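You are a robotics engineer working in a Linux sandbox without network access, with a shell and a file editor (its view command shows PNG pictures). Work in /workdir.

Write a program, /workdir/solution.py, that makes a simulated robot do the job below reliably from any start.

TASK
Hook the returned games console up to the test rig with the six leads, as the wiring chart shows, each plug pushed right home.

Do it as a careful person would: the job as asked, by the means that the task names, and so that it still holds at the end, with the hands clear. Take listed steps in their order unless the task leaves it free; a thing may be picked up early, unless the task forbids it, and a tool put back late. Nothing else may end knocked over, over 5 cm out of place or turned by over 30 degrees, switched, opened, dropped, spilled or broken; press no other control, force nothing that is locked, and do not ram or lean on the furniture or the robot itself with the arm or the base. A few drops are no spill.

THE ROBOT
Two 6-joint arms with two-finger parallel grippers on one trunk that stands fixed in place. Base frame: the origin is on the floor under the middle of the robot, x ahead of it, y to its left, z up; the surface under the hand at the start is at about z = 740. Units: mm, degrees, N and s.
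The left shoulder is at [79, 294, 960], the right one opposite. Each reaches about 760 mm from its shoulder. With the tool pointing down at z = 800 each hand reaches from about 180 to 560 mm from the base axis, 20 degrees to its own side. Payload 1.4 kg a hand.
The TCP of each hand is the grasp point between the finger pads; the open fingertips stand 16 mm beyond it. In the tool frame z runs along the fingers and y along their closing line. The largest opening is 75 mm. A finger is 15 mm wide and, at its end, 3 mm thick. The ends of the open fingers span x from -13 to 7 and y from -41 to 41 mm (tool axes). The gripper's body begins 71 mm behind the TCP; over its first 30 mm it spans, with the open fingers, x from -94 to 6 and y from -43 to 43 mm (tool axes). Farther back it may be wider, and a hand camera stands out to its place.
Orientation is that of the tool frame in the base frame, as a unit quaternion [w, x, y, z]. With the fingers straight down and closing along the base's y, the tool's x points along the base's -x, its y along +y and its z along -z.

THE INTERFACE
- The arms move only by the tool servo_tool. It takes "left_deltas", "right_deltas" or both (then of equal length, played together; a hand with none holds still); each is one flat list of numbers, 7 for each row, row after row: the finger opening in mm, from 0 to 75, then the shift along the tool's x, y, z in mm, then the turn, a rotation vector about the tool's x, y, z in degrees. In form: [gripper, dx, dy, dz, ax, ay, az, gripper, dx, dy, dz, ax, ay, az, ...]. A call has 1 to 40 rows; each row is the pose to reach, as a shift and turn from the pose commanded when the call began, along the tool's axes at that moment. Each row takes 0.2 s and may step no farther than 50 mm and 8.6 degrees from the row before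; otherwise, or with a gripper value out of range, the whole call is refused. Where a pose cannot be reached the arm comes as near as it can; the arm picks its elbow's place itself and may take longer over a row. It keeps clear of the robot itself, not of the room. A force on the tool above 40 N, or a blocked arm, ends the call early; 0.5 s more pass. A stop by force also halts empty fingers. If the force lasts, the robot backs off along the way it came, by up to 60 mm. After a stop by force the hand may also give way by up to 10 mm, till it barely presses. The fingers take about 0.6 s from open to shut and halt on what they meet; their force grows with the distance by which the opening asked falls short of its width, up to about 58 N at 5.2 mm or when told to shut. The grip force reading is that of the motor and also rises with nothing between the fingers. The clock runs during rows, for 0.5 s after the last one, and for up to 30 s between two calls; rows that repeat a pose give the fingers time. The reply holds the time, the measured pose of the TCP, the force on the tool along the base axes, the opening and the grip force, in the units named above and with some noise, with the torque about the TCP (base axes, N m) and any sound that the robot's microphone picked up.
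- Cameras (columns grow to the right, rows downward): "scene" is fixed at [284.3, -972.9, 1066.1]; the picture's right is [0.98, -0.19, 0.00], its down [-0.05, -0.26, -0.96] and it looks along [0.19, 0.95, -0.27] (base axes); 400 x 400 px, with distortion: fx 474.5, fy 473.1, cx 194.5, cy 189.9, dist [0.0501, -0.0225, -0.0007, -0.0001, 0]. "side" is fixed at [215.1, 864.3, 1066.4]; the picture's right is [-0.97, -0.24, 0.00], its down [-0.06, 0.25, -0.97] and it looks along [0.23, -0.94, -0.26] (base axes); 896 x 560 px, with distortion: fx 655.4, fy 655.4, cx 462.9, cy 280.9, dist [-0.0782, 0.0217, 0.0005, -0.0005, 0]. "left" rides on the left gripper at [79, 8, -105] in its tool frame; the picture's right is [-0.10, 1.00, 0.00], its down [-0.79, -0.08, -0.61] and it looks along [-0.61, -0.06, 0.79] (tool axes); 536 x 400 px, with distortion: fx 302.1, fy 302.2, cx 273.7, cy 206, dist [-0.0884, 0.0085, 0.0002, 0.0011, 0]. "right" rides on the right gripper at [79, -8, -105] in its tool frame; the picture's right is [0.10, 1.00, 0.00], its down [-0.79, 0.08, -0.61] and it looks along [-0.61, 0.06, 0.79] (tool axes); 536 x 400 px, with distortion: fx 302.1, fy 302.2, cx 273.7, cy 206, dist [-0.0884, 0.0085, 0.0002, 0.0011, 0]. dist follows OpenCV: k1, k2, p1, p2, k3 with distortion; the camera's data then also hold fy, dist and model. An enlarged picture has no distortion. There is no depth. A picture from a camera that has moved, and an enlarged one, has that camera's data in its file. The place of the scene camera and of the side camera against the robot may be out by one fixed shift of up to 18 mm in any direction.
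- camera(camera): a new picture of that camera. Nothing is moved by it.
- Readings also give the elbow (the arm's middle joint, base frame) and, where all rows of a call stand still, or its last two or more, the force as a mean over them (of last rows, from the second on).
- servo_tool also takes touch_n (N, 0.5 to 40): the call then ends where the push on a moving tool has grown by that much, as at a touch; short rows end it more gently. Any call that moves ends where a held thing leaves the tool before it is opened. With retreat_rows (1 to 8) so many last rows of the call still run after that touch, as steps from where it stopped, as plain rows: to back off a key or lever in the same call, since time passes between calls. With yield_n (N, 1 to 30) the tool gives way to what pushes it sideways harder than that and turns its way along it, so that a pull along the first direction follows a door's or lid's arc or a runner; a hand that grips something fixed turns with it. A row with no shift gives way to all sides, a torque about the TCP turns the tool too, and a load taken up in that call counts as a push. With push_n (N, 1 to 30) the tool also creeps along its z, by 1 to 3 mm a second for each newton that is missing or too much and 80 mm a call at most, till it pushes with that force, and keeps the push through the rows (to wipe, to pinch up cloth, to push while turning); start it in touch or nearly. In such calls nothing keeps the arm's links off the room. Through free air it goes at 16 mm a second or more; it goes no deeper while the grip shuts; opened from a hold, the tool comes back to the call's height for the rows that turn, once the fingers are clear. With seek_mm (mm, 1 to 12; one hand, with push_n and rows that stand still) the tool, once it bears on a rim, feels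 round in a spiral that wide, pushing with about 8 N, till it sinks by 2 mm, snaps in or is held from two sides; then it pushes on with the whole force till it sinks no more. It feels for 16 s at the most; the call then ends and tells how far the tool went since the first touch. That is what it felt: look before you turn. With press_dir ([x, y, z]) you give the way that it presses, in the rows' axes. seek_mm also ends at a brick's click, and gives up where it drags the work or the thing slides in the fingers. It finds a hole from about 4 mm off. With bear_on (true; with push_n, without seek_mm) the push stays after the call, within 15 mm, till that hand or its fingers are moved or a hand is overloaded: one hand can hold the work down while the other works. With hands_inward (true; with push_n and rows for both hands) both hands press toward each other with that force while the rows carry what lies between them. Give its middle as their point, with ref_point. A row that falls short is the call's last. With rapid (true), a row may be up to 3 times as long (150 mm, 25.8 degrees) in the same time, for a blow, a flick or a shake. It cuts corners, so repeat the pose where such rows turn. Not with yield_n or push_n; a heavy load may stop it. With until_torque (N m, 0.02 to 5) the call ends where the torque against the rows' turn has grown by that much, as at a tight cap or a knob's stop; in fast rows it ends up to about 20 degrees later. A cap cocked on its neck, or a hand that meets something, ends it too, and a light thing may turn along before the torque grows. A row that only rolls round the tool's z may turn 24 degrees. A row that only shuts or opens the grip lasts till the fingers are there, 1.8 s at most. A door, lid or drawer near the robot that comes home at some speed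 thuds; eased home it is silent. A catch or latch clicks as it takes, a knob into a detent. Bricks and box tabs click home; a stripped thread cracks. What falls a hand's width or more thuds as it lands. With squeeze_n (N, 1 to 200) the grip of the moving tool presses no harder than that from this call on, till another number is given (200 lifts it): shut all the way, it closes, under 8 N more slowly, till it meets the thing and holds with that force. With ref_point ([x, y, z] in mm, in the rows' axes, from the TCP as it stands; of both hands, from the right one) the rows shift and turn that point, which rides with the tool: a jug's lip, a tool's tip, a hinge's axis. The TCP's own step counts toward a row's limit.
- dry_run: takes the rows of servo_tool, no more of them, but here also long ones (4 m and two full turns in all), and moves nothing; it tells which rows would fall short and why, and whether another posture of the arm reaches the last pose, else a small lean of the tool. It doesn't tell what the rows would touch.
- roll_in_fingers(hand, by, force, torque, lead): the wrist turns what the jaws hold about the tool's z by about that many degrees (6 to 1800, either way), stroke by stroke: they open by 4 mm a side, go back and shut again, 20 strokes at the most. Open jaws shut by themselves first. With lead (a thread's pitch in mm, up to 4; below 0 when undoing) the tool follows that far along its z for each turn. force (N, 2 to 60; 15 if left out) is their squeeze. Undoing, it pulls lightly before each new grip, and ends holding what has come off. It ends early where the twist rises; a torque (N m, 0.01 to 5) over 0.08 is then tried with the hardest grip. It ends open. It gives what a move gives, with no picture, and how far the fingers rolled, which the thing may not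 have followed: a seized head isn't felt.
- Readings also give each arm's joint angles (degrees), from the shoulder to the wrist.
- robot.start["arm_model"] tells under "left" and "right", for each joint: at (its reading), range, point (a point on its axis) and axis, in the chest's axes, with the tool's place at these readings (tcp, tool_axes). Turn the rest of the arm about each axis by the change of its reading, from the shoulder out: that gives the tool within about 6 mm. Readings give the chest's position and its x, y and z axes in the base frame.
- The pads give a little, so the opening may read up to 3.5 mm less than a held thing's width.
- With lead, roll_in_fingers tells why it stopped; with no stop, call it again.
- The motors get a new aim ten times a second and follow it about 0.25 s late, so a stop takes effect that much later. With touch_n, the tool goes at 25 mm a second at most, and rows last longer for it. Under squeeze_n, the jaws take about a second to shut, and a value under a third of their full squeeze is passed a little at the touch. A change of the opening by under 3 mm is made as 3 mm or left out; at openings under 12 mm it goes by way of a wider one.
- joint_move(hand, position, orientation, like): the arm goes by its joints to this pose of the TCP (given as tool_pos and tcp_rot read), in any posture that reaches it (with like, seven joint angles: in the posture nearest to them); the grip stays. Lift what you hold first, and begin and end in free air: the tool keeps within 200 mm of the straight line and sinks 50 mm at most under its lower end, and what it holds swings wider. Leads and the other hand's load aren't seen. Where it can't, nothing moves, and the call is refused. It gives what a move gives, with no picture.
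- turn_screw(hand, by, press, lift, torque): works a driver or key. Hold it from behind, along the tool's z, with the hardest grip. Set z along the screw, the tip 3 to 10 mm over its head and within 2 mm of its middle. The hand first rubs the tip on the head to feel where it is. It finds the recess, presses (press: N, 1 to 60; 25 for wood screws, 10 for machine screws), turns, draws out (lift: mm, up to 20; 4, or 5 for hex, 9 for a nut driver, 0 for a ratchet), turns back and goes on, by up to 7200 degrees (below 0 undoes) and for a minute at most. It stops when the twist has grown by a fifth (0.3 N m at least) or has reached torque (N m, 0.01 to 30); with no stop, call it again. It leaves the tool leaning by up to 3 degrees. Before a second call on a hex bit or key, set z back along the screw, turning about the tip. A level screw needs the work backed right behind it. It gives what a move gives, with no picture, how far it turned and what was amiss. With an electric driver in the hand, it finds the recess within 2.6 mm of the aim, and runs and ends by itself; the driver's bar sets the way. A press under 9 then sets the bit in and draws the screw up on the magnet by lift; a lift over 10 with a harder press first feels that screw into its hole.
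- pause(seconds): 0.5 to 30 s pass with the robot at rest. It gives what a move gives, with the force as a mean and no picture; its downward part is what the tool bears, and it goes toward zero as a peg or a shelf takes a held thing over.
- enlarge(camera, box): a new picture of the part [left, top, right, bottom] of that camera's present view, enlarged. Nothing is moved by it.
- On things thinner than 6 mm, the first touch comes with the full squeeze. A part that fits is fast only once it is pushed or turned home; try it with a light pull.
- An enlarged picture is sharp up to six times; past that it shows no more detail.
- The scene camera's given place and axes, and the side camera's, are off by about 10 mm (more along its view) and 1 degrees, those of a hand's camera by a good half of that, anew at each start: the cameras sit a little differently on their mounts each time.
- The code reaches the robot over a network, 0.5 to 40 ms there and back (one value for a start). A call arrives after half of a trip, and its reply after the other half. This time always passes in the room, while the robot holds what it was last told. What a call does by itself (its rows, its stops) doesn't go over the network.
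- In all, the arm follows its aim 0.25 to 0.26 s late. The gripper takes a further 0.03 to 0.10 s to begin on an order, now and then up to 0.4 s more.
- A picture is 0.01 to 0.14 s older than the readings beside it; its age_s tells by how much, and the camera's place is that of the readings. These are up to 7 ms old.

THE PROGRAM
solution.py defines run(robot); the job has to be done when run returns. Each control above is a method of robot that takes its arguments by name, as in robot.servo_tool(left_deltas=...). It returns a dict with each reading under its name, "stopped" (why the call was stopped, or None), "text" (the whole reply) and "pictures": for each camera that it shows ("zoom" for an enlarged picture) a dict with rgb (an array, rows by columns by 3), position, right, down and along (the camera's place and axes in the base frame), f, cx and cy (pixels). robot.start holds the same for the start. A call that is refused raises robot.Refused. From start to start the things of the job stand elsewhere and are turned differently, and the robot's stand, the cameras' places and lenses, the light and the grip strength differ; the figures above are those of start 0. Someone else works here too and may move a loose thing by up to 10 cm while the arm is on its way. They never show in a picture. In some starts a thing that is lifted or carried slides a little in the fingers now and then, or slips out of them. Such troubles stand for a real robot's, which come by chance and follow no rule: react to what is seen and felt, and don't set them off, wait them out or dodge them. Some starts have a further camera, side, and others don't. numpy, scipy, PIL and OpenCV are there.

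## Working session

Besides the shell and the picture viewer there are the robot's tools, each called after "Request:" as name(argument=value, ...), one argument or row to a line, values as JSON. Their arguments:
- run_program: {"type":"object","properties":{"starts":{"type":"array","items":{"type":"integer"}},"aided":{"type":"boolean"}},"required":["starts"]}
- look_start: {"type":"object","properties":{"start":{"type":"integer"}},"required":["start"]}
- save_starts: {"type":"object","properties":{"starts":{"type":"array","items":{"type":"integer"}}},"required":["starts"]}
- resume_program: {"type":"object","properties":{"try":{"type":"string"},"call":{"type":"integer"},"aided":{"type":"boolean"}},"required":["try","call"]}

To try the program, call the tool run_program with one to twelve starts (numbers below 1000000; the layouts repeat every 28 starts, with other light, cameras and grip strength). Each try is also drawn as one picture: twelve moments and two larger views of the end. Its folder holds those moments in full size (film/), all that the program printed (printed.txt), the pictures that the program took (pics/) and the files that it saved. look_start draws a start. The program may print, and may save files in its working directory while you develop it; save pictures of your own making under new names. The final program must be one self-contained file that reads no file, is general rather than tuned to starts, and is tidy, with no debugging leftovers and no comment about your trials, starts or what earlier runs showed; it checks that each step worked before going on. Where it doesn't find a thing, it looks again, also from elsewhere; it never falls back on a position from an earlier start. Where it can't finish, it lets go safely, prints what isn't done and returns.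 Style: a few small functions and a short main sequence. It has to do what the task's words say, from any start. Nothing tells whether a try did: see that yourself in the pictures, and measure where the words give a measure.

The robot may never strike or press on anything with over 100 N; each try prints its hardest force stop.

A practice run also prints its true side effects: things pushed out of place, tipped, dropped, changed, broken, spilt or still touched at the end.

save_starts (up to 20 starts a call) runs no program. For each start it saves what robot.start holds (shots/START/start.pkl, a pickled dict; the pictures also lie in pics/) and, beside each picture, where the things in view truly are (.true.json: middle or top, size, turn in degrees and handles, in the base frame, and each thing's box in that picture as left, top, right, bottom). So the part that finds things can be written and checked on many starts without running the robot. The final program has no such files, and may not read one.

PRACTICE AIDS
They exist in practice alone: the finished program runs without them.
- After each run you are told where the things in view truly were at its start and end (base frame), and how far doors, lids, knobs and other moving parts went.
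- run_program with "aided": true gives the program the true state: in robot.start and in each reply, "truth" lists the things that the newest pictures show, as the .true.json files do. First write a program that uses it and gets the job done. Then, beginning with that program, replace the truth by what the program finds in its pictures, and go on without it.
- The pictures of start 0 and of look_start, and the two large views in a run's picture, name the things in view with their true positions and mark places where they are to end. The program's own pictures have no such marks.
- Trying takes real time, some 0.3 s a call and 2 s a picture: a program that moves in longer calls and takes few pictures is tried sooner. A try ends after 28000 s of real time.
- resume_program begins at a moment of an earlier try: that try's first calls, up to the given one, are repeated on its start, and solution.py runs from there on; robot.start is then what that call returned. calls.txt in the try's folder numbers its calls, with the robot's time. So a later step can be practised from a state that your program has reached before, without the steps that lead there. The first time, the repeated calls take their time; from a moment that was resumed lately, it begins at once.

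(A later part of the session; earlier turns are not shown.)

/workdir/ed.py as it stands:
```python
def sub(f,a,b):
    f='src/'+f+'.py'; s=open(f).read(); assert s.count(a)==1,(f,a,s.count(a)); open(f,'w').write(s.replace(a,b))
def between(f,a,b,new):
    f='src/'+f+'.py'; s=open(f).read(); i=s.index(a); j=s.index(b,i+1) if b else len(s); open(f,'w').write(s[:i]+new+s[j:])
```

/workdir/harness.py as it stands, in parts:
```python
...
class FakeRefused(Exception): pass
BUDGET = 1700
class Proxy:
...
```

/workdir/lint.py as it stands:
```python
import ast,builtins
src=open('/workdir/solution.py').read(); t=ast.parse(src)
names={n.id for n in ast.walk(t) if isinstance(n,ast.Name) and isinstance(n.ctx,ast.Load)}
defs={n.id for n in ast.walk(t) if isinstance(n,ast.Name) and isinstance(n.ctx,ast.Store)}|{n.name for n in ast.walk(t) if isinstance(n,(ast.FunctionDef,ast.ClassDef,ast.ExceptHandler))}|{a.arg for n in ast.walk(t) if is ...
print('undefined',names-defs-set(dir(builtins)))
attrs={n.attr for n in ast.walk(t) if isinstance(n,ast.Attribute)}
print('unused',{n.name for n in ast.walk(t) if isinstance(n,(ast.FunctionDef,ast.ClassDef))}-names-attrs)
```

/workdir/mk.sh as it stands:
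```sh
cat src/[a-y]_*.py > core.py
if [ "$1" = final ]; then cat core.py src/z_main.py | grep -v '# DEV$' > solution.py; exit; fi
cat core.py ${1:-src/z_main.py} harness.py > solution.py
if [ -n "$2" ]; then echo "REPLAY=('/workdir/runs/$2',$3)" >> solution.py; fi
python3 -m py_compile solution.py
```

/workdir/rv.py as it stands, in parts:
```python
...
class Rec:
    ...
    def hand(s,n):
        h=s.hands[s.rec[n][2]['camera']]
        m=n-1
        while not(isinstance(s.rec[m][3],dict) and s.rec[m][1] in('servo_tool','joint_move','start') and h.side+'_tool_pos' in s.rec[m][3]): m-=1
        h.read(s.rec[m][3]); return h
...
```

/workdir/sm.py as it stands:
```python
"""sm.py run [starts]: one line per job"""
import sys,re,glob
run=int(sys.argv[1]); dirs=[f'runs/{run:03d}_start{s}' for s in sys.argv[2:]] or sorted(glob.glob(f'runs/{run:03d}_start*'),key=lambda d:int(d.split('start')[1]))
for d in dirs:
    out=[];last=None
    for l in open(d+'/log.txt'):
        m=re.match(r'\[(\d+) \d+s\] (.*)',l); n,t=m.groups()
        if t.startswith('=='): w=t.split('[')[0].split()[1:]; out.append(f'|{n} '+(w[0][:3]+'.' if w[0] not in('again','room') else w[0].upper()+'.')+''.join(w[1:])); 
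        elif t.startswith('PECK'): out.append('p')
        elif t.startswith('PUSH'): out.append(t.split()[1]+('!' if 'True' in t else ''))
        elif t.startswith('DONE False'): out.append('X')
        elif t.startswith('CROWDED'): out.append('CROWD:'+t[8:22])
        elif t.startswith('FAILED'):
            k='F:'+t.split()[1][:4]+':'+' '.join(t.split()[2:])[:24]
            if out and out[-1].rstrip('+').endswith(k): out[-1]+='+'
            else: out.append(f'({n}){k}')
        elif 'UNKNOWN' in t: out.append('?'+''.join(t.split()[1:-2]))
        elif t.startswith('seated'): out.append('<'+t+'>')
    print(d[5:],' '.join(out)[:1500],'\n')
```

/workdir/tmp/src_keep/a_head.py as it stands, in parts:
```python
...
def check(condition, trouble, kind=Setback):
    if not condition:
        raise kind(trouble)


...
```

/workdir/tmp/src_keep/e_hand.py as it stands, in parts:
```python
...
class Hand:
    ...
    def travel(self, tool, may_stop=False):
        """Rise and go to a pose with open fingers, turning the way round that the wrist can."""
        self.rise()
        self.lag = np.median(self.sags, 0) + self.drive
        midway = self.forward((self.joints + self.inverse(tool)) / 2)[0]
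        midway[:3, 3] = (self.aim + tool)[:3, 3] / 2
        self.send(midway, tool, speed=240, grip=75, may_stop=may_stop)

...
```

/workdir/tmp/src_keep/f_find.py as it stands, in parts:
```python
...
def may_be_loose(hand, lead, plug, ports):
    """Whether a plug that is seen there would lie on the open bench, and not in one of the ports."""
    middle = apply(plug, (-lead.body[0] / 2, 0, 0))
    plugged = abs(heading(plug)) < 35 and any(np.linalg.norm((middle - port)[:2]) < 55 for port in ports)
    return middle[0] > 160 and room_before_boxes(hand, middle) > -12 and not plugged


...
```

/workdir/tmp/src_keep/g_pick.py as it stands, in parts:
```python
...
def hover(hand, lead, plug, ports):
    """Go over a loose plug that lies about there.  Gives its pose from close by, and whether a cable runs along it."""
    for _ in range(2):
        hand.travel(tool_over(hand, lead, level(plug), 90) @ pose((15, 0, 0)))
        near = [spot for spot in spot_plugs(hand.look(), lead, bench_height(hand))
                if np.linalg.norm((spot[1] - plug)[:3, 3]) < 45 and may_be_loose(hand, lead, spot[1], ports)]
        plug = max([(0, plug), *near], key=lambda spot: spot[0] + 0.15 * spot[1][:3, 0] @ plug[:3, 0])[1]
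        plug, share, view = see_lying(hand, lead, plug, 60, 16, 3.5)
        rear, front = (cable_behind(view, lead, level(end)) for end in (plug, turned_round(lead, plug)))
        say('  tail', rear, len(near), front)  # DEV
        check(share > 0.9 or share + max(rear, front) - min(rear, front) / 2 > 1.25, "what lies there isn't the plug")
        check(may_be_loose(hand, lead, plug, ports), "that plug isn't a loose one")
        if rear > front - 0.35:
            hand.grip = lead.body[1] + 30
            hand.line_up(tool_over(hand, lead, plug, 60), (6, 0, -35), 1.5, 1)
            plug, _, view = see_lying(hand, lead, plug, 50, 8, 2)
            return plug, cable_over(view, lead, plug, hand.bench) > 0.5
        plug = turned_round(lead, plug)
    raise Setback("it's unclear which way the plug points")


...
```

View /workdir/tmp/a.png

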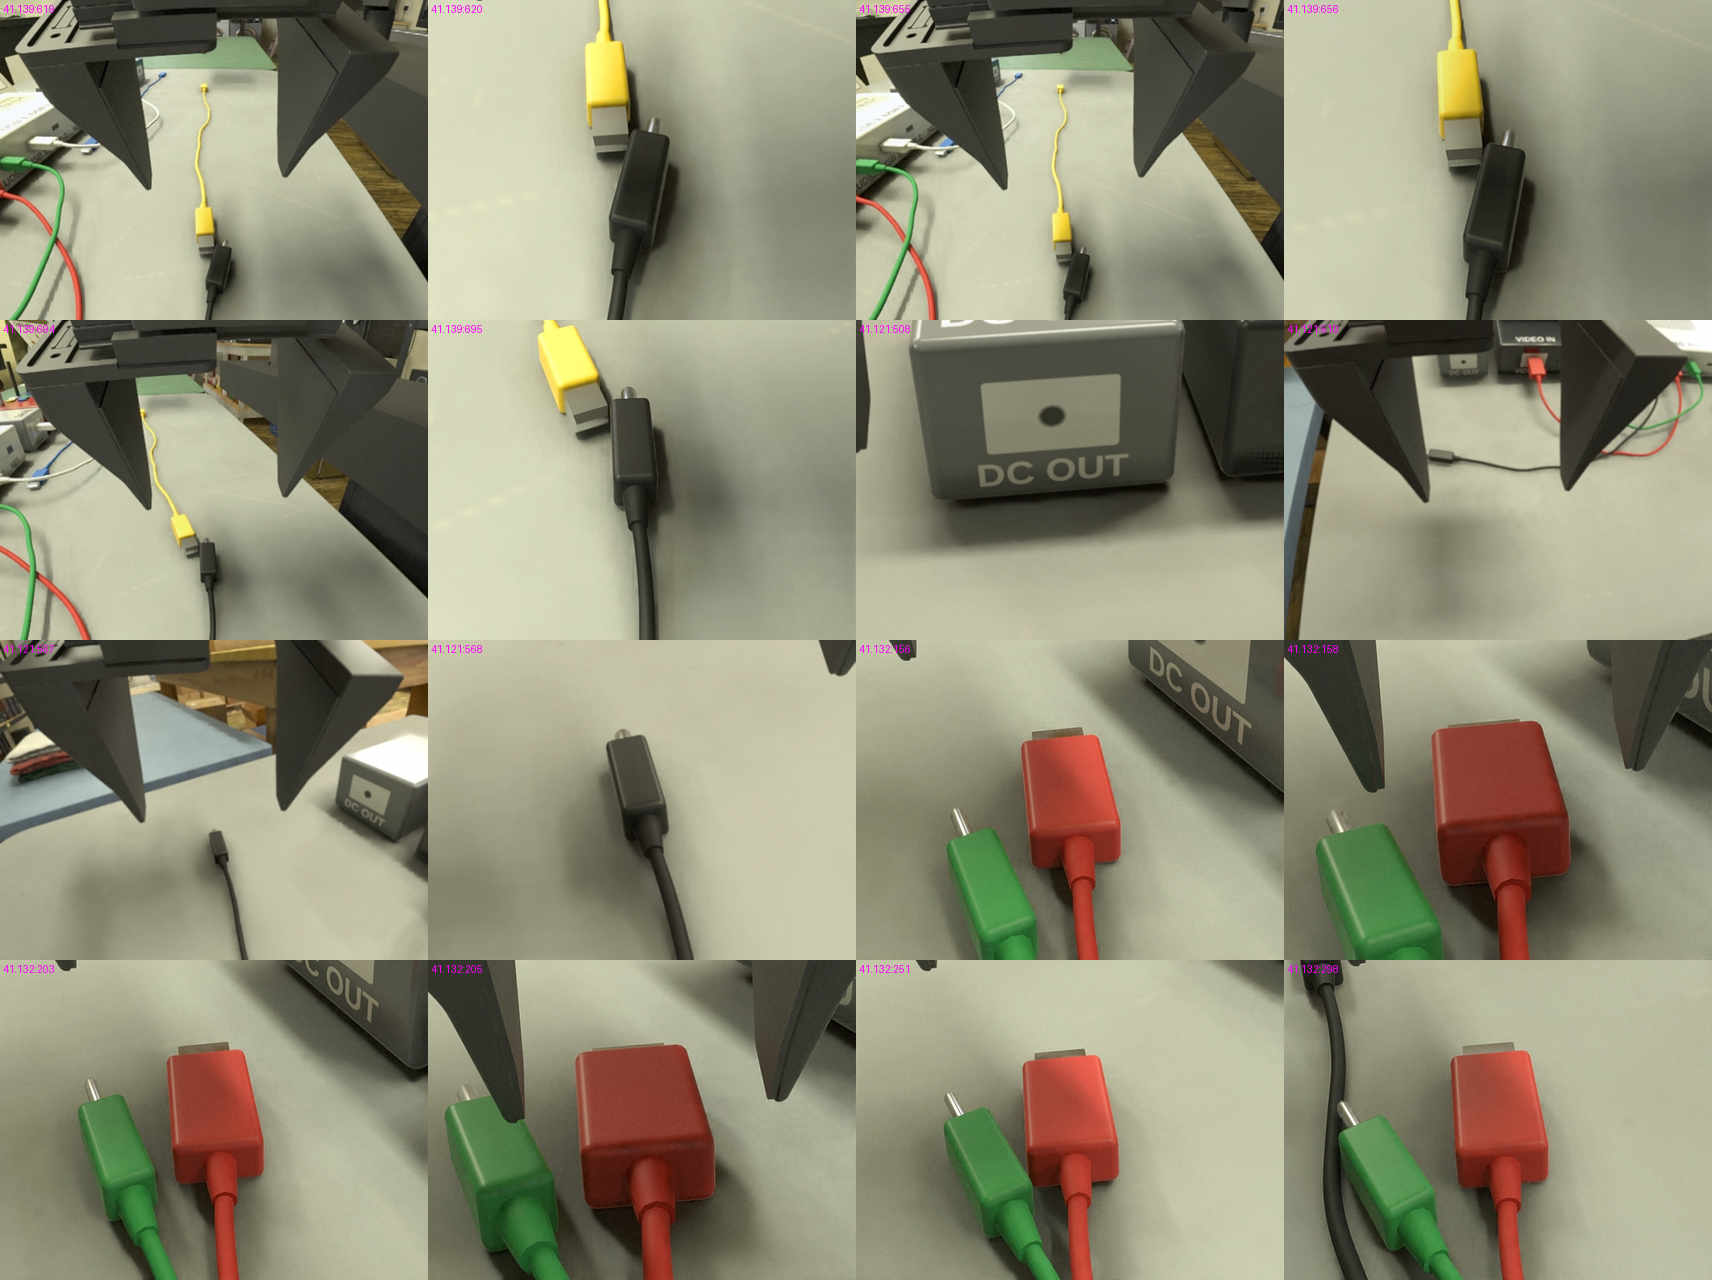

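```bash
cd /workdir && cat > tmp/e.py <<'E'
from ed import *
sub('g_pick','''    for _ in range(2):
        hand.travel(tool_over''','''    for _ in range(2):
        hand.travel(tool_over''')
sub('g_pick','''[:3, 3]) < 45 and may_be_loose''','''[:3, 3]) < 60 and may_be_loose''')
sub('g_pick','''        check(share > 0.9 or share + max(rear, front) - min(rear, front) / 2 > 1.25, "what lies there isn't the plug")
        check(may_be_loose(hand, lead, plug, ports), "that plug isn't a loose one")
        if rear > front - 0.35:
''','''        sure = share > 0.9 or share + max(rear, front) - min(rear, front) / 2 > 1.25
        check(sure or share > 0.7, "what lies there isn't the plug")
        check(may_be_loose(hand, lead, plug, ports), "that plug isn't a loose one")
        if sure and rear > front - 0.35:
''')
E
PYTHONPATH=. python3 tmp/e.py; sed -i 's/^BUDGET = 1700/BUDGET = 2600/' harness.py; grep -n "def hover" -A24 src/g_pick.py; grep -h "isn't the plug" -B2 runs/03[789]*/log.txt runs/041*/log.txt | grep -E "plug \[" | awk '{print $NF}' | sort -n | paste -sd' '
```

```text
101:def hover(hand, lead, plug, ports):
102-    """Go over a loose plug that lies about there.  Gives its pose from close by, and whether a cable runs along it."""
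103-    for _ in range(2):
104-        hand.travel(tool_over(hand, lead, level(plug), 90) @ pose((15, 0, 0)))
105-        near = [spot for spot in spot_plugs(hand.look(), lead, bench_height(hand))
106-                if np.linalg.norm((spot[1] - plug)[:3, 3]) < 60 and may_be_loose(hand, lead, spot[1], ports)]
107-        plug = max([(0, plug), *near], key=lambda spot: spot[0] + 0.15 * spot[1][:3, 0] @ plug[:3, 0])[1]
108-        plug, share, view = see_lying(hand, lead, plug, 60, 16, 3.5)
109-        rear, front = (cable_behind(view, lead, level(end)) for end in (plug, turned_round(lead, plug)))
110-        say('  tail', rear, len(near), front)  # DEV
111-        sure = share > 0.9 or share + max(rear, front) - min(rear, front) / 2 > 1.25
112-        check(sure or share > 0.7, "what lies there isn't the plug")
113-        check(may_be_loose(hand, lead, plug, ports), "that plug isn't a loose one")
114-        if sure and rear > front - 0.35:
115-            hand.grip = lead.body[1] + 30
116-            hand.line_up(tool_over(hand, lead, plug, 60), (6, 0, -35), 1.5, 1)
117-            plug, _, view = see_lying(hand, lead, plug, 50, 8, 2)
118-            return plug, cable_over(view, lead, plug, hand.bench) > 0.5
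119-        plug = turned_round(lead, plug)
120-    raise Setback("it's unclear which way the plug points")
121-
122-
123-def close_on(hand, lead, plug, hold, room, opening, leeway):
124-    """Lower the fingers to the bench at a hold on the plug and shut them.  Gives the plug's pose in the tool's frame."""
125-    hand.grip, down = opening, (0 if room > 12 else 0.43, 0, 0) - upward(level(plug) @ hold)
0.47 0.47 0.47 0.48 0.48 0.48 0.5 0.5 0.51 0.52 0.52 0.53 0.55 0.55 0.55 0.56 0.56 0.57 0.57 0.58 0.58 0.59 0.59 0.6 0.62 0.62 0.64 0.67 0.68 0.69 0.72 0.74 0.87 0.87 0.88 0.89 0.92 0.92 0.92 0.93 0.93 0.94 0.95 0.96 0.97 0.98
```

```bash
cd /workdir && sh mk.sh && python3 lint.py && cp solution.py sol043.py
```

```text
undefined set()
unused {'__init__', 'live', '__enter__', '__getattr__', '__exit__'}
```

Request:
run_program(
  starts=[153,151,157,158,166,149,160,148,154,156,159,162],
  aided=true,
)

```text
start 153: the program ran to its end; ended at 1367 s after 1019 calls; force stops 0; side effects: none; picture: runs/043_start153/film.png
truly, at the start (base frame, mm): black lead middle [341.0, 207.0, 742.0]; black plug middle [399.0, 407.0, 746.0], turned -16.0 degrees; black plug middle [281.0, 7.0, 746.0], turned 162.0 degrees; red lead middle [480.0, 252.0, 742.0]; red plug middle [480.0, 459.0, 746.0], turned 0.0 degrees; red plug middle [480.0, 45.0, 746.0], turned 180.0 degrees; green lead middle [445.0, 252.0, 743.0]; green plug middle [445.0, 420.0, 746.0], turned 0.0 degrees; green plug middle [445.0, 84.0, 746.0], turned -180.0 degrees; white lead middle [323.0, -162.0, 744.0]; white plug middle [312.0, 0.0, 746.0], turned 5.0 degrees; white plug middle [321.0, -326.0, 745.0], turned 177.0 degrees; blue lead middle [466.0, -240.0, 742.0];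 blue plug middle [444.0, -32.0, 745.0], turned 6.0 degrees; blue plug middle [487.0, -447.0, 745.0], turned -174.0 degrees; yellow lead middle [292.0, -128.0, 742.0]
truly, at the end (base frame, mm): black lead middle [442.0, 269.0, 763.0]; black plug middle [519.0, 417.0, 774.0], turned -89.0 degrees; black plug middle [520.0, 118.0, 774.0], turned -91.0 degrees; red lead middle [424.0, 193.0, 754.0]; red plug middle [517.0, 312.0, 774.0], turned -90.0 degrees; red plug middle [519.0, 71.0, 773.0], turned -90.0 degrees; green lead middle [450.0, 132.0, 763.0]; green plug middle [523.0, 237.0, 774.0], turned -90.0 degrees; green plug middle [524.0, 26.0, 774.0], turned -90.0 degrees; white lead middle [442.0, -115.0, 762.0]; white plug middle [520.0, -21.0, 774.0], turned -89.0 degrees; white plug middle [518.0, -205.0, 774.0], turned -90.0 degrees; blue lead middle [424.0, -184.0, 755.0]; blue plug middle [520.0, -67.0, 773.0], turned -88.0 degrees; blue plug middle [518.0, -305.0, 774.0], turned -91.0 degrees; yellow lead middle [440.0, -260.0, 763.0]
[977 1315s] seated 12
[1019 1367s] seated 12

start 151: the program ran to its end; ended at 2286 s after 1799 calls; force stops 0; side effects: none; picture: runs/043_start151/film.png
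truly, at the start (base frame, mm): black lead middle [504.0, 122.0, 742.0]; black plug middle [509.0, 330.0, 746.0], turned -1.0 degrees; black plug middle [500.0, -87.0, 746.0], turned 179.0 degrees; red lead middle [486.0, 299.0, 742.0]; red plug middle [484.0, 507.0, 746.0], turned 1.0 degrees; red plug middle [488.0, 92.0, 746.0], turned -179.0 degrees; green lead middle [387.0, 219.0, 743.0]; green plug middle [382.0, 387.0, 746.0], turned 2.0 degrees; green plug middle [392.0, 51.0, 746.0], turned -178.0 degrees; white lead middle [335.0, -178.0, 742.0]; white plug middle [331.0, -15.0, 745.0], turned 1.0 degrees; white plug middle [338.0, -342.0, 745.0], turned -179.0 degrees; blue lead middle [397.0, -227.0, 742.0]; blue plug middle [456.0, -27.0, 745.0], turned -13.0 degrees; blue plug middle [341.0, -427.0, 745.0], turned 164.0 degrees; yellow lead middle [429.0, -271.0, 744.0]
truly, at the end (base frame, mm): black lead middle [439.0, 206.0, 751.0]; black plug middle [520.0, 370.0, 747.0], turned -33.0 degrees; black plug middle [520.0, 122.0, 774.0], turned -89.0 degrees; red lead middle [421.0, 195.0, 752.0]; red plug middle [511.0, 313.0, 764.0], turned -91.0 degrees; red plug middle [519.0, 76.0, 774.0], turned -91.0 degrees; green lead middle [448.0, 134.0, 769.0]; green plug middle [523.0, 237.0, 774.0], turned -90.0 degrees; green plug middle [524.0, 30.0, 774.0], turned -90.0 degrees; white lead middle [443.0, -113.0, 764.0]; white plug middle [520.0, -16.0, 774.0], turned -89.0 degrees; white plug middle [518.0, -205.0, 774.0], turned -89.0 degrees; blue lead middle [426.0, -181.0, 756.0]; blue plug middle [520.0, -62.0, 774.0], turned -89.0 degrees; blue plug middle [518.0, -305.0, 774.0], turned -90.0 degrees; yellow lead middle [444.0, -258.0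, 755.0]
[1025 1349s] seated 11
[1286 1684s] seated 11
[1544 1989s] seated 11
[1799 2286s] seated 11
Not done: the black plug isn't home in DC OUT.

start 157: the program ran to its end; ended at 1338 s after 1062 calls; force stops 0; side effects: none; picture: runs/043_start157/film.png
truly, at the start (base frame, mm): black lead middle [380.0, 53.0, 742.0]; black plug middle [409.0, 259.0, 746.0], turned -8.0 degrees; black plug middle [349.0, -154.0, 746.0], turned 171.0 degrees; red lead middle [496.0, 138.0, 742.0]; red plug middle [489.0, 346.0, 746.0], turned 2.0 degrees; red plug middle [502.0, -69.0, 746.0], turned -178.0 degrees; green lead middle [367.0, 96.0, 743.0]; green plug middle [370.0, 264.0, 746.0], turned 0.0 degrees; green plug middle [360.0, -72.0, 749.0], turned 179.0 degrees; white lead middle [445.0, -369.0, 742.0]; white plug middle [446.0, -206.0, 745.0], turned -1.0 degrees; white plug middle [443.0, -533.0, 745.0], turned 179.0 degrees; blue lead middle [495.0, -382.0, 742.0]; blue plug middle [505.0, -174.0, 745.0], turned -3.0 degrees; blue plug middle [485.0, -590.0, 745.0], turned 177.0 degrees; yellow lead middle [420.0, -314.0, 742.0]
truly, at the end (base frame, mm): black lead middle [440.0, 121.0, 761.0]; black plug middle [519.0, 267.0, 774.0], turned -89.0 degrees; black plug middle [520.0, -28.0, 774.0], turned -91.0 degrees; red lead middle [423.0, 41.0, 754.0]; red plug middle [517.0, 162.0, 774.0], turned -90.0 degrees; red plug middle [518.0, -74.0, 774.0], turned -90.0 degrees; green lead middle [449.0, -15.0, 769.0]; green plug middle [523.0, 87.0, 774.0], turned -90.0 degrees; green plug middle [524.0, -120.0, 774.0], turned -90.0 degrees; white lead middle [445.0, -262.0, 758.0]; white plug middle [520.0, -166.0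, 773.0], turned -89.0 degrees; white plug middle [519.0, -355.0, 774.0], turned -90.0 degrees; blue lead middle [429.0, -331.0, 754.0]; blue plug middle [519.0, -211.0, 774.0], turned -92.0 degrees; blue plug middle [519.0, -455.0, 773.0], turned -90.0 degrees; yellow lead middle [445.0, -413.0, 761.0]
[1017 1285s] seated 12
[1062 1338s] seated 12

start 158: the program ran to its end; ended at 1467 s after 1120 calls; force stops 0; side effects: none; picture: runs/043_start158/film.png
truly, at the start (base frame, mm): black lead middle [345.0, 314.0, 743.0]; black plug middle [339.0, 522.0, 746.0], turned 1.0 degrees; black plug middle [381.0, 109.0, 747.0], turned -160.0 degrees; red lead middle [373.0, 237.0, 742.0]; red plug middle [376.0, 444.0, 746.0], turned -1.0 degrees; red plug middle [369.0, 30.0, 746.0], turned -179.0 degrees; green lead middle [453.0, 348.0, 743.0]; green plug middle [460.0, 516.0, 746.0], turned -2.0 degrees; green plug middle [446.0, 180.0, 746.0], turned 178.0 degrees; white lead middle [325.0, -76.0, 742.0]; white plug middle [317.0, 87.0, 745.0], turned 3.0 degrees; white plug middle [334.0, -239.0, 745.0], turned -177.0 degrees; blue lead middle [477.0, -182.0, 742.0]; blue plug middle [470.0, 27.0, 745.0], turned 2.0 degrees; blue plug middle [483.0, -390.0, 745.0], turned -178.0 degrees; yellow lead middle [430.0, -160.0, 742.0]
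truly, at the end (base frame, mm): black lead middle [444.0, 311.0, 759.0]; black plug middle [519.0, 467.0, 774.0], turned -90.0 degrees; black plug middle [520.0, 164.0, 774.0], turned -92.0 degrees; red lead middle [437.0, 239.0, 755.0]; red plug middle [517.0, 362.0, 773.0], turned -90.0 degrees; red plug middle [519.0, 117.0, 774.0], turned -89.0 degrees; green lead middle [453.0, 179.0, 759.0]; green plug middle [523.0, 287.0, 774.0], turned -90.0 degrees; green plug middle [524.0, 72.0, 774.0], turned -90.0 degrees; white lead middle [441.0, -66.0, 765.0]; white plug middle [520.0, 25.0, 774.0], turned -89.0 degrees; white plug middle [518.0, -155.0, 774.0], turned -90.0 degrees; blue lead middle [423.0, -136.0, 755.0]; blue plug middle [519.0, -21.0, 773.0], turned -87.0 degrees; blue plug middle [518.0, -255.0, 774.0], turned -90.0 degrees; yellow lead middle [438.0, -213.0, 761.0]
[1078 1416s] seated 12
[1120 1467s] seated 12

start 166: the program ran to its end; ended at 2092 s after 1505 calls; force stops 2, the hardest at 41 N; side effects: none; picture: runs/043_start166/film.png
truly, at the start (base frame, mm): black lead middle [306.0, 84.0, 742.0]; black plug middle [327.0, 291.0, 746.0], turned -6.0 degrees; black plug middle [286.0, -124.0, 746.0], turned 174.0 degrees; red lead middle [480.0, 152.0, 742.0]; red plug middle [480.0, 360.0, 746.0], turned 0.0 degrees; red plug middle [480.0, -55.0, 746.0], turned -180.0 degrees; green lead middle [439.0, 173.0, 743.0]; green plug middle [445.0, 341.0, 746.0], turned -2.0 degrees; green plug middle [432.0, 5.0, 746.0], turned 178.0 degrees; white lead middle [388.0, -311.0, 742.0]; white plug middle [340.0, -154.0, 745.0], turned 13.0 degrees; white plug middle [434.0, -468.0, 745.0], turned -168.0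 degrees; blue lead middle [472.0, -363.0, 742.0]; blue plug middle [474.0, -154.0, 745.0], turned 0.0 degrees; blue plug middle [471.0, -571.0, 745.0], turned 180.0 degrees; yellow lead middle [366.0, -346.0, 744.0]
truly, at the end (base frame, mm): black lead middle [443.0, 162.0, 763.0]; black plug middle [519.0, 317.0, 774.0], turned -89.0 degrees; black plug middle [509.0, 7.0, 774.0], turned -89.0 degrees; red lead middle [423.0, 83.0, 755.0]; red plug middle [517.0, 212.0, 774.0], turned -89.0 degrees; red plug middle [509.0, -39.0, 773.0], turned -89.0 degrees; green lead middle [458.0, 18.0, 765.0]; green plug middle [523.0, 137.0, 774.0], turned -90.0 degrees; green plug middle [517.0, -85.0, 774.0], turned -88.0 degrees; white lead middle [480.0, -218.0, 771.0]; white plug middle [514.0, -133.0, 773.0], turned -83.0 degrees; white plug middle [518.0, -304.0, 773.0], turned -93.0 degrees; blue lead middle [421.0, -287.0, 757.0]; blue plug middle [516.0, -176.0, 775.0], turned -91.0 degrees; blue plug middle [518.0, -405.0, 774.0], turned -91.0 degrees; yellow lead middle [448.0, -359.0, 762.0]
[1454 2027s] seated 12
[1505 2092s] seated 12

start 149: the program ran to its end; ended at 1342 s after 1035 calls; force stops 0; side effects: none; picture: runs/043_start149/film.png
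truly, at the start (base frame, mm): black lead middle [349.0, 215.0, 742.0]; black plug middle [400.0, 417.0, 746.0], turned -16.0 degrees; black plug middle [305.0, 11.0, 746.0], turned 167.0 degrees; red lead middle [507.0, 195.0, 742.0]; red plug middle [506.0, 403.0, 746.0], turned 0.0 degrees; red plug middle [507.0, -12.0, 746.0], turned -180.0 degrees; green lead middle [366.0, 176.0, 744.0]; green plug middle [335.0, 341.0, 747.0], turned 18.0 degrees; green plug middle [373.0, 9.0, 746.0], turned -178.0 degrees; white lead middle [351.0, -226.0, 742.0]; white plug middle [354.0, -63.0, 745.0], turned -1.0 degrees; white plug middle [348.0, -390.0, 745.0], turned 179.0 degrees; blue lead middle [403.0, -286.0, 744.0]; blue plug middle [453.0, -86.0, 745.0], turned -20.0 degrees; blue plug middle [357.0, -488.0, 745.0], turned 165.0 degrees; yellow lead middle [404.0, -283.0, 743.0]
truly, at the end (base frame, mm): black lead middle [440.0, 219.0, 762.0]; black plug middle [519.0, 367.0, 774.0], turned -90.0 degrees; black plug middle [520.0, 72.0, 774.0], turned -92.0 degrees; red lead middle [424.0, 141.0, 754.0]; red plug middle [517.0, 262.0, 774.0], turned -90.0 degrees; red plug middle [519.0, 26.0, 773.0], turned -90.0 degrees; green lead middle [449.0, 85.0, 764.0]; green plug middle [523.0, 187.0, 774.0], turned -90.0 degrees; green plug middle [524.0, -20.0, 774.0], turned -90.0 degrees; white lead middle [443.0, -164.0, 761.0]; white plug middle [519.0, -68.0, 773.0], turned -86.0 degrees; white plug middle [518.0, -255.0, 774.0], turned -90.0 degrees; blue lead middle [425.0, -232.0, 755.0]; blue plug middle [520.0, -112.0, 773.0], turned -89.0 degrees; blue plug middle [518.0, -355.0, 774.0], turned -91.0 degrees; yellow lead middle [442.0, -307.0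, 761.0]
[993 1288s] seated 12
[1035 1342s] seated 12

start 160: the program ran to its end; ended at 1263 s after 962 calls; force stops 0; side effects: none; picture: runs/043_start160/film.png
truly, at the start (base frame, mm): black lead middle [378.0, 137.0, 742.0]; black plug middle [376.0, 346.0, 746.0], turned 0.0 degrees; black plug middle [379.0, -72.0, 746.0], turned -180.0 degrees; red lead middle [500.0, 99.0, 742.0]; red plug middle [500.0, 307.0, 746.0], turned 0.0 degrees; red plug middle [499.0, -108.0, 746.0], turned 180.0 degrees; green lead middle [445.0, 74.0, 743.0]; green plug middle [460.0, 241.0, 746.0], turned -5.0 degrees; green plug middle [431.0, -94.0, 746.0], turned 175.0 degrees; white lead middle [316.0, -313.0, 742.0]; white plug middle [354.0, -154.0, 745.0], turned -14.0 degrees; white plug middle [278.0, -472.0, 745.0], turned 166.0 degrees; blue lead middle [458.0, -391.0, 742.0]; blue plug middle [448.0, -183.0, 745.0], turned 3.0 degrees; blue plug middle [469.0, -600.0, 745.0], turned -177.0 degrees; yellow lead middle [412.0, -385.0, 742.0]
truly, at the end (base frame, mm): black lead middle [439.0, 121.0, 763.0]; black plug middle [519.0, 267.0, 774.0], turned -90.0 degrees; black plug middle [520.0, -25.0, 774.0], turned -91.0 degrees; red lead middle [423.0, 47.0, 754.0]; red plug middle [517.0, 162.0, 774.0], turned -90.0 degrees; red plug middle [519.0, -72.0, 773.0], turned -91.0 degrees; green lead middle [449.0, -15.0, 764.0]; green plug middle [523.0, 87.0, 774.0], turned -90.0 degrees; green plug middle [524.0, -118.0, 774.0], turned -91.0 degrees; white lead middle [444.0, -261.0, 765.0]; white plug middle [520.0, -164.0, 774.0], turned -89.0 degrees; white plug middle [518.0, -355.0, 774.0], turned -91.0 degrees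; blue lead middle [426.0, -330.0, 755.0]; blue plug middle [520.0, -210.0, 774.0], turned -89.0 degrees; blue plug middle [518.0, -455.0, 774.0], turned -90.0 degrees; yellow lead middle [442.0, -407.0, 761.0]
[920 1208s] seated 12
[962 1263s] seated 12

start 148: the program ran to its end; ended at 1458 s after 1169 calls; force stops 0; side effects: none; picture: runs/043_start148/film.png
truly, at the start (base frame, mm): black lead middle [339.0, 107.0, 742.0]; black plug middle [379.0, 311.0, 746.0], turned -11.0 degrees; black plug middle [298.0, -98.0, 746.0], turned 169.0 degrees; red lead middle [480.0, 202.0, 742.0]; red plug middle [480.0, 409.0, 746.0], turned 0.0 degrees; red plug middle [480.0, -5.0, 746.0], turned 180.0 degrees; green lead middle [407.0, 211.0, 743.0]; green plug middle [427.0, 378.0, 746.0], turned -7.0 degrees; green plug middle [386.0, 44.0, 746.0], turned 173.0 degrees; white lead middle [360.0, -207.0, 742.0]; white plug middle [344.0, -44.0, 745.0], turned 6.0 degrees; white plug middle [365.0, -370.0, 745.0], turned 178.0 degrees; blue lead middle [506.0, -348.0, 742.0]; blue plug middle [481.0, -142.0, 745.0], turned 7.0 degrees; blue plug middle [532.0, -555.0, 745.0], turned -173.0 degrees; yellow lead middle [406.0, -291.0, 742.0]
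truly, at the end (base frame, mm): black lead middle [437.0, 226.0, 761.0]; black plug middle [519.0, 367.0, 774.0], turned -89.0 degrees; black plug middle [520.0, 82.0, 774.0], turned -91.0 degrees; red lead middle [422.0, 146.0, 755.0]; red plug middle [517.0, 262.0, 774.0], turned -90.0 degrees; red plug middle [519.0, 35.0, 773.0], turned -90.0 degrees; green lead middle [448.0, 80.0, 763.0]; green plug middle [523.0, 187.0, 774.0], turned -90.0 degrees; green plug middle [524.0, -11.0, 774.0], turned -90.0 degrees; white lead middle [445.0, -157.0, 765.0]; white plug middle [520.0, -57.0, 774.0], turned -88.0 degrees; white plug middle [518.0, -255.0, 774.0], turned -90.0 degrees; blue lead middle [428.0, -227.0, 755.0]; blue plug middle [520.0, -103.0, 774.0], turned -89.0 degrees; blue plug middle [518.0, -355.0, 774.0], turned -90.0 degrees; yellow lead middle [446.0, -303.0, 762.0]
[1121 1402s] seated 12
[1169 1458s] seated 12

start 154: the program ran to its end; ended at 1303 s after 1003 calls; force stops 0; side effects: none; picture: runs/043_start154/film.png
truly, at the start (base frame, mm): black lead middle [341.0, 156.0, 742.0]; black plug middle [328.0, 364.0, 746.0], turned 3.0 degrees; black plug middle [353.0, -53.0, 746.0], turned -177.0 degrees; red lead middle [483.0, 211.0, 742.0]; red plug middle [488.0, 419.0, 746.0], turned -1.0 degrees; red plug middle [478.0, 4.0, 746.0], turned 179.0 degrees; green lead middle [393.0, 220.0, 743.0]; green plug middle [394.0, 388.0, 746.0], turned -1.0 degrees; green plug middle [391.0, 52.0, 746.0], turned 179.0 degrees; white lead middle [445.0, -288.0, 742.0]; white plug middle [445.0, -124.0, 745.0], turned 0.0 degrees; white plug middle [445.0, -451.0, 745.0], turned -180.0 degrees; blue lead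 middle [473.0, -314.0, 742.0]; blue plug middle [479.0, -106.0, 745.0], turned -2.0 degrees; blue plug middle [466.0, -523.0, 745.0], turned 178.0 degrees; yellow lead middle [308.0, -227.0, 742.0]
truly, at the end (base frame, mm): black lead middle [440.0, 222.0, 762.0]; black plug middle [518.0, 367.0, 774.0], turned -89.0 degrees; black plug middle [520.0, 73.0, 774.0], turned -91.0 degrees; red lead middle [423.0, 145.0, 754.0]; red plug middle [517.0, 262.0, 774.0], turned -90.0 degrees; red plug middle [519.0, 27.0, 773.0], turned -90.0 degrees; green lead middle [449.0, 86.0, 762.0]; green plug middle [523.0, 187.0, 774.0], turned -90.0 degrees; green plug middle [524.0, -19.0, 774.0], turned -90.0 degrees; white lead middle [444.0, -162.0, 761.0]; white plug middle [520.0, -66.0, 774.0], turned -88.0 degrees; white plug middle [518.0, -255.0, 774.0], turned -90.0 degrees; blue lead middle [426.0, -234.0, 754.0]; blue plug middle [520.0, -111.0, 774.0], turned -89.0 degrees; blue plug middle [519.0, -355.0, 774.0], turned -91.0 degrees; yellow lead middle [442.0, -308.0, 763.0]
[961 1250s] seated 12
[1003 1303s] seated 12

start 156: the program ran to its end; ended at 1565 s after 1220 calls; force stops 0; side effects: none; picture: runs/043_start156/film.png
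truly, at the start (base frame, mm): black lead middle [283.0, 74.0, 742.0]; black plug middle [269.0, 283.0, 746.0], turned 4.0 degrees; black plug middle [291.0, -134.0, 746.0], turned 180.0 degrees; red lead middle [486.0, 202.0, 742.0]; red plug middle [482.0, 409.0, 746.0], turned 1.0 degrees; red plug middle [489.0, -6.0, 746.0], turned -179.0 degrees; green lead middle [438.0, 190.0, 743.0]; green plug middle [447.0, 358.0, 746.0], turned -3.0 degrees; green plug middle [430.0, 23.0, 746.0], turned 177.0 degrees; white lead middle [366.0, -180.0, 742.0]; white plug middle [365.0, -16.0, 745.0], turned 0.0 degrees; white plug middle [367.0, -343.0, 745.0], turned -180.0 degrees; blue lead middle [482.0, -318.0, 742.0]; blue plug middle [490.0, -110.0, 745.0], turned -2.0 degrees; blue plug middle [474.0, -527.0, 745.0], turned 178.0 degrees; yellow lead middle [332.0, -272.0, 742.0]
truly, at the end (base frame, mm): black lead middle [439.0, 223.0, 762.0]; black plug middle [519.0, 367.0, 774.0], turned -89.0 degrees; black plug middle [520.0, 75.0, 774.0], turned -91.0 degrees; red lead middle [423.0, 146.0, 754.0]; red plug middle [517.0, 262.0, 774.0], turned -90.0 degrees; red plug middle [519.0, 29.0, 773.0], turned -90.0 degrees; green lead middle [448.0, 87.0, 762.0]; green plug middle [523.0, 187.0, 774.0], turned -90.0 degrees; green plug middle [524.0, -17.0, 774.0], turned -90.0 degrees; white lead middle [444.0, -159.0, 762.0]; white plug middle [520.0, -63.0, 774.0], turned -89.0 degrees; white plug middle [518.0, -254.0, 774.0], turned -92.0 degrees; blue lead middle [429.0, -239.0, 755.0]; blue plug middle [520.0, -109.0, 774.0], turned -91.0 degrees; blue plug middle [518.0, -355.0, 774.0], turned -90.0 degrees; yellow lead middle [444.0, -307.0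, 767.0]
[1178 1512s] seated 12
[1220 1565s] seated 12

start 159: the program ran to its end; ended at 1252 s after 973 calls; force stops 0; side effects: none; picture: runs/043_start159/film.png
truly, at the start (base frame, mm): black lead middle [353.0, 151.0, 742.0]; black plug middle [368.0, 360.0, 746.0], turned -4.0 degrees; black plug middle [338.0, -57.0, 746.0], turned 176.0 degrees; red lead middle [482.0, 168.0, 742.0]; red plug middle [478.0, 376.0, 746.0], turned 1.0 degrees; red plug middle [486.0, -39.0, 746.0], turned -179.0 degrees; green lead middle [409.0, 138.0, 743.0]; green plug middle [431.0, 305.0, 746.0], turned -7.0 degrees; green plug middle [387.0, -28.0, 746.0], turned 173.0 degrees; white lead middle [358.0, -292.0, 742.0]; white plug middle [377.0, -131.0, 745.0], turned -3.0 degrees; white plug middle [321.0, -452.0, 745.0], turned 164.0 degrees; blue lead middle [457.0, -335.0, 742.0]; blue plug middle [459.0, -127.0, 745.0], turned -1.0 degrees; blue plug middle [455.0, -544.0, 745.0], turned 179.0 degrees; yellow lead middle [385.0, -349.0, 742.0]
truly, at the end (base frame, mm): black lead middle [441.0, 169.0, 762.0]; black plug middle [519.0, 317.0, 774.0], turned -90.0 degrees; black plug middle [520.0, 21.0, 774.0], turned -92.0 degrees; red lead middle [424.0, 94.0, 754.0]; red plug middle [517.0, 212.0, 774.0], turned -90.0 degrees; red plug middle [519.0, -26.0, 773.0], turned -90.0 degrees; green lead middle [450.0, 33.0, 762.0]; green plug middle [523.0, 137.0, 774.0], turned -90.0 degrees; green plug middle [524.0, -72.0, 774.0], turned -90.0 degrees; white lead middle [443.0, -213.0, 765.0]; white plug middle [520.0, -118.0, 774.0], turned -89.0 degrees; white plug middle [519.0, -305.0, 774.0], turned -90.0 degrees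; blue lead middle [425.0, -282.0, 755.0]; blue plug middle [520.0, -164.0, 774.0], turned -89.0 degrees; blue plug middle [519.0, -405.0, 774.0], turned -90.0 degrees; yellow lead middle [441.0, -358.0, 761.0]
[931 1199s] seated 12
[973 1252s] seated 12

start 162: the program ran to its end; ended at 1142 s after 933 calls; force stops 0; side effects: none; picture: runs/043_start162/film.png
truly, at the start (base frame, mm): black lead middle [395.0, 128.0, 742.0]; black plug middle [412.0, 336.0, 746.0], turned -5.0 degrees; black plug middle [377.0, -80.0, 746.0], turned 175.0 degrees; red lead middle [426.0, -11.0, 743.0]; red plug middle [487.0, 188.0, 746.0], turned -17.0 degrees; red plug middle [369.0, -210.0, 746.0], turned 164.0 degrees; green lead middle [468.0, 58.0, 743.0]; green plug middle [439.0, 223.0, 746.0], turned 9.0 degrees; green plug middle [496.0, -108.0, 746.0], turned -170.0 degrees; white lead middle [442.0, -368.0, 742.0]; white plug middle [445.0, -204.0, 745.0], turned -1.0 degrees; white plug middle [439.0, -531.0, 745.0], turned 179.0 degrees; blue lead middle [480.0, -388.0, 742.0]; blue plug middle [480.0, -180.0, 745.0], turned 0.0 degrees; blue plug middle [480.0, -596.0, 745.0], turned -180.0 degrees; yellow lead middle [392.0, -321.0, 742.0]
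truly, at the end (base frame, mm): black lead middle [444.0, 116.0, 759.0]; black plug middle [519.0, 267.0, 774.0], turned -90.0 degrees; black plug middle [520.0, -34.0, 774.0], turned -91.0 degrees; red lead middle [440.0, 21.0, 757.0]; red plug middle [517.0, 162.0, 774.0], turned -90.0 degrees; red plug middle [519.0, -81.0, 774.0], turned -89.0 degrees; green lead middle [454.0, -17.0, 758.0]; green plug middle [523.0, 87.0, 774.0], turned -89.0 degrees; green plug middle [524.0, -126.0, 774.0], turned -91.0 degrees; white lead middle [442.0, -265.0, 761.0]; white plug middle [520.0, -173.0, 774.0], turned -89.0 degrees; white plug middle [518.0, -354.0, 774.0], turned -92.0 degrees; blue lead middle [424.0, -337.0, 754.0]; blue plug middle [520.0, -219.0, 773.0], turned -90.0 degrees; blue plug middle [518.0, -455.0, 774.0], turned -91.0 degrees; yellow lead middle [438.0, -412.0, 762.0]
[891 1088s] seated 12
[933 1142s] seated 12
```

```bash
cd /workdir && wc -l src/*.py && python3 sm.py 43 151 166
```

```text
  100 src/a_head.py
   56 src/b_view.py
  144 src/c_face.py
  136 src/d_plug.py
   62 src/d_spot.py
  201 src/e_hand.py
  140 src/f_find.py
  181 src/g_pick.py
  239 src/h_dock.py
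  207 src/z_main.py
 1466 total
043_start151 |91 red.VIDEO p 15! |154 red.VIDEOIN p 15! |233 bla.DCOUT CROWD:covered (243)F:conn:no plug is seen there (271)F:find:that plug isn't a loose  |276 bla.DCIN p 15! (334)F:find:no plug is seen there+++ (345)F:conn:no loose plug is to be s (373)F:find:no plug is seen there++ (382)F:find:that plug isn't a loose  (382)F:conn:no loose plug is to be s (409)F:find:no plug is seen there+++ (418)F:conn:no loose plug is to be s (445)F:find:no plug is seen there |450 bla.DCOUT CROWD:there is no ro (454)F:conn:no plug is seen there |484 gre.AUDIO p 15 21! |552 gre.AUDIOIN p 15 21! |627 yel.NET p 15! |701 yel.NETIN p 15! |781 blu.USB2 p 15 21! |851 blu.STICK p 15! |922 whi.USB1 p 15! |987 whi.DRIVE p 15! <seated 11> (1059)F:find:no plug is seen there+++ (1071)F:conn:no loose plug is to be s (1098)F:find:no plug is seen there |1103 bla.DCOUT CROWD:there is no ro (1109)F:conn:no plug is seen there (1140)F:find:no plug is seen there+ (1146)F:find:what lies there isn't th (1149)F:find:no plug is seen there (1149)F:conn:no loose plug is to be s (1176)F:find:no plug is seen there (1179)F:find:what lies there isn't th (1182)F:find:no plug is seen there+ (1185)F:conn:no loose plug is to be s (1212)F:find:what lies there isn't th (1215)F:find:no plug is seen there++ (1221)F:conn:no loose plug is to be s (1248)F:find:no plug is seen there (1251)F:find:what lies there isn't th++ (1257)F:conn:no loose plug is to be s <seated 11> (1326)F:find:no plug is seen there+++ (1335)F:conn:no loose plug is to be 

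043_start166 |62 ROOM.red |76 ROOM.yellow |119 gre.AUDIO p 15! |189 gre.AUDIOIN p 15 21! |261 red.VIDEO CROWD:there is no ro |304 red.VIDEO CROWD:something is i |352 red.VIDEO p 15 21! |427 red.VIDEOIN p 15 21 27! |512 bla.DCOUT p 15! |571 bla.DCIN p 15! |638 whi.USB1 p 15 21! |706 whi.DRIVE p 15 21! |779 yel.NET p 15! |844 yel.NETIN p 15! |911 blu.USB2 p p p p 15 p p X |1084 blu.USB2 p p 15 p p 15 p p 15 X |1240 blu.STICK p 15! |1300 blu.USB2 p p p p p p 15 21 27 33 39! <seated 12> ?AUDIO ?VIDEO ?DCIN <seated 12> 
```

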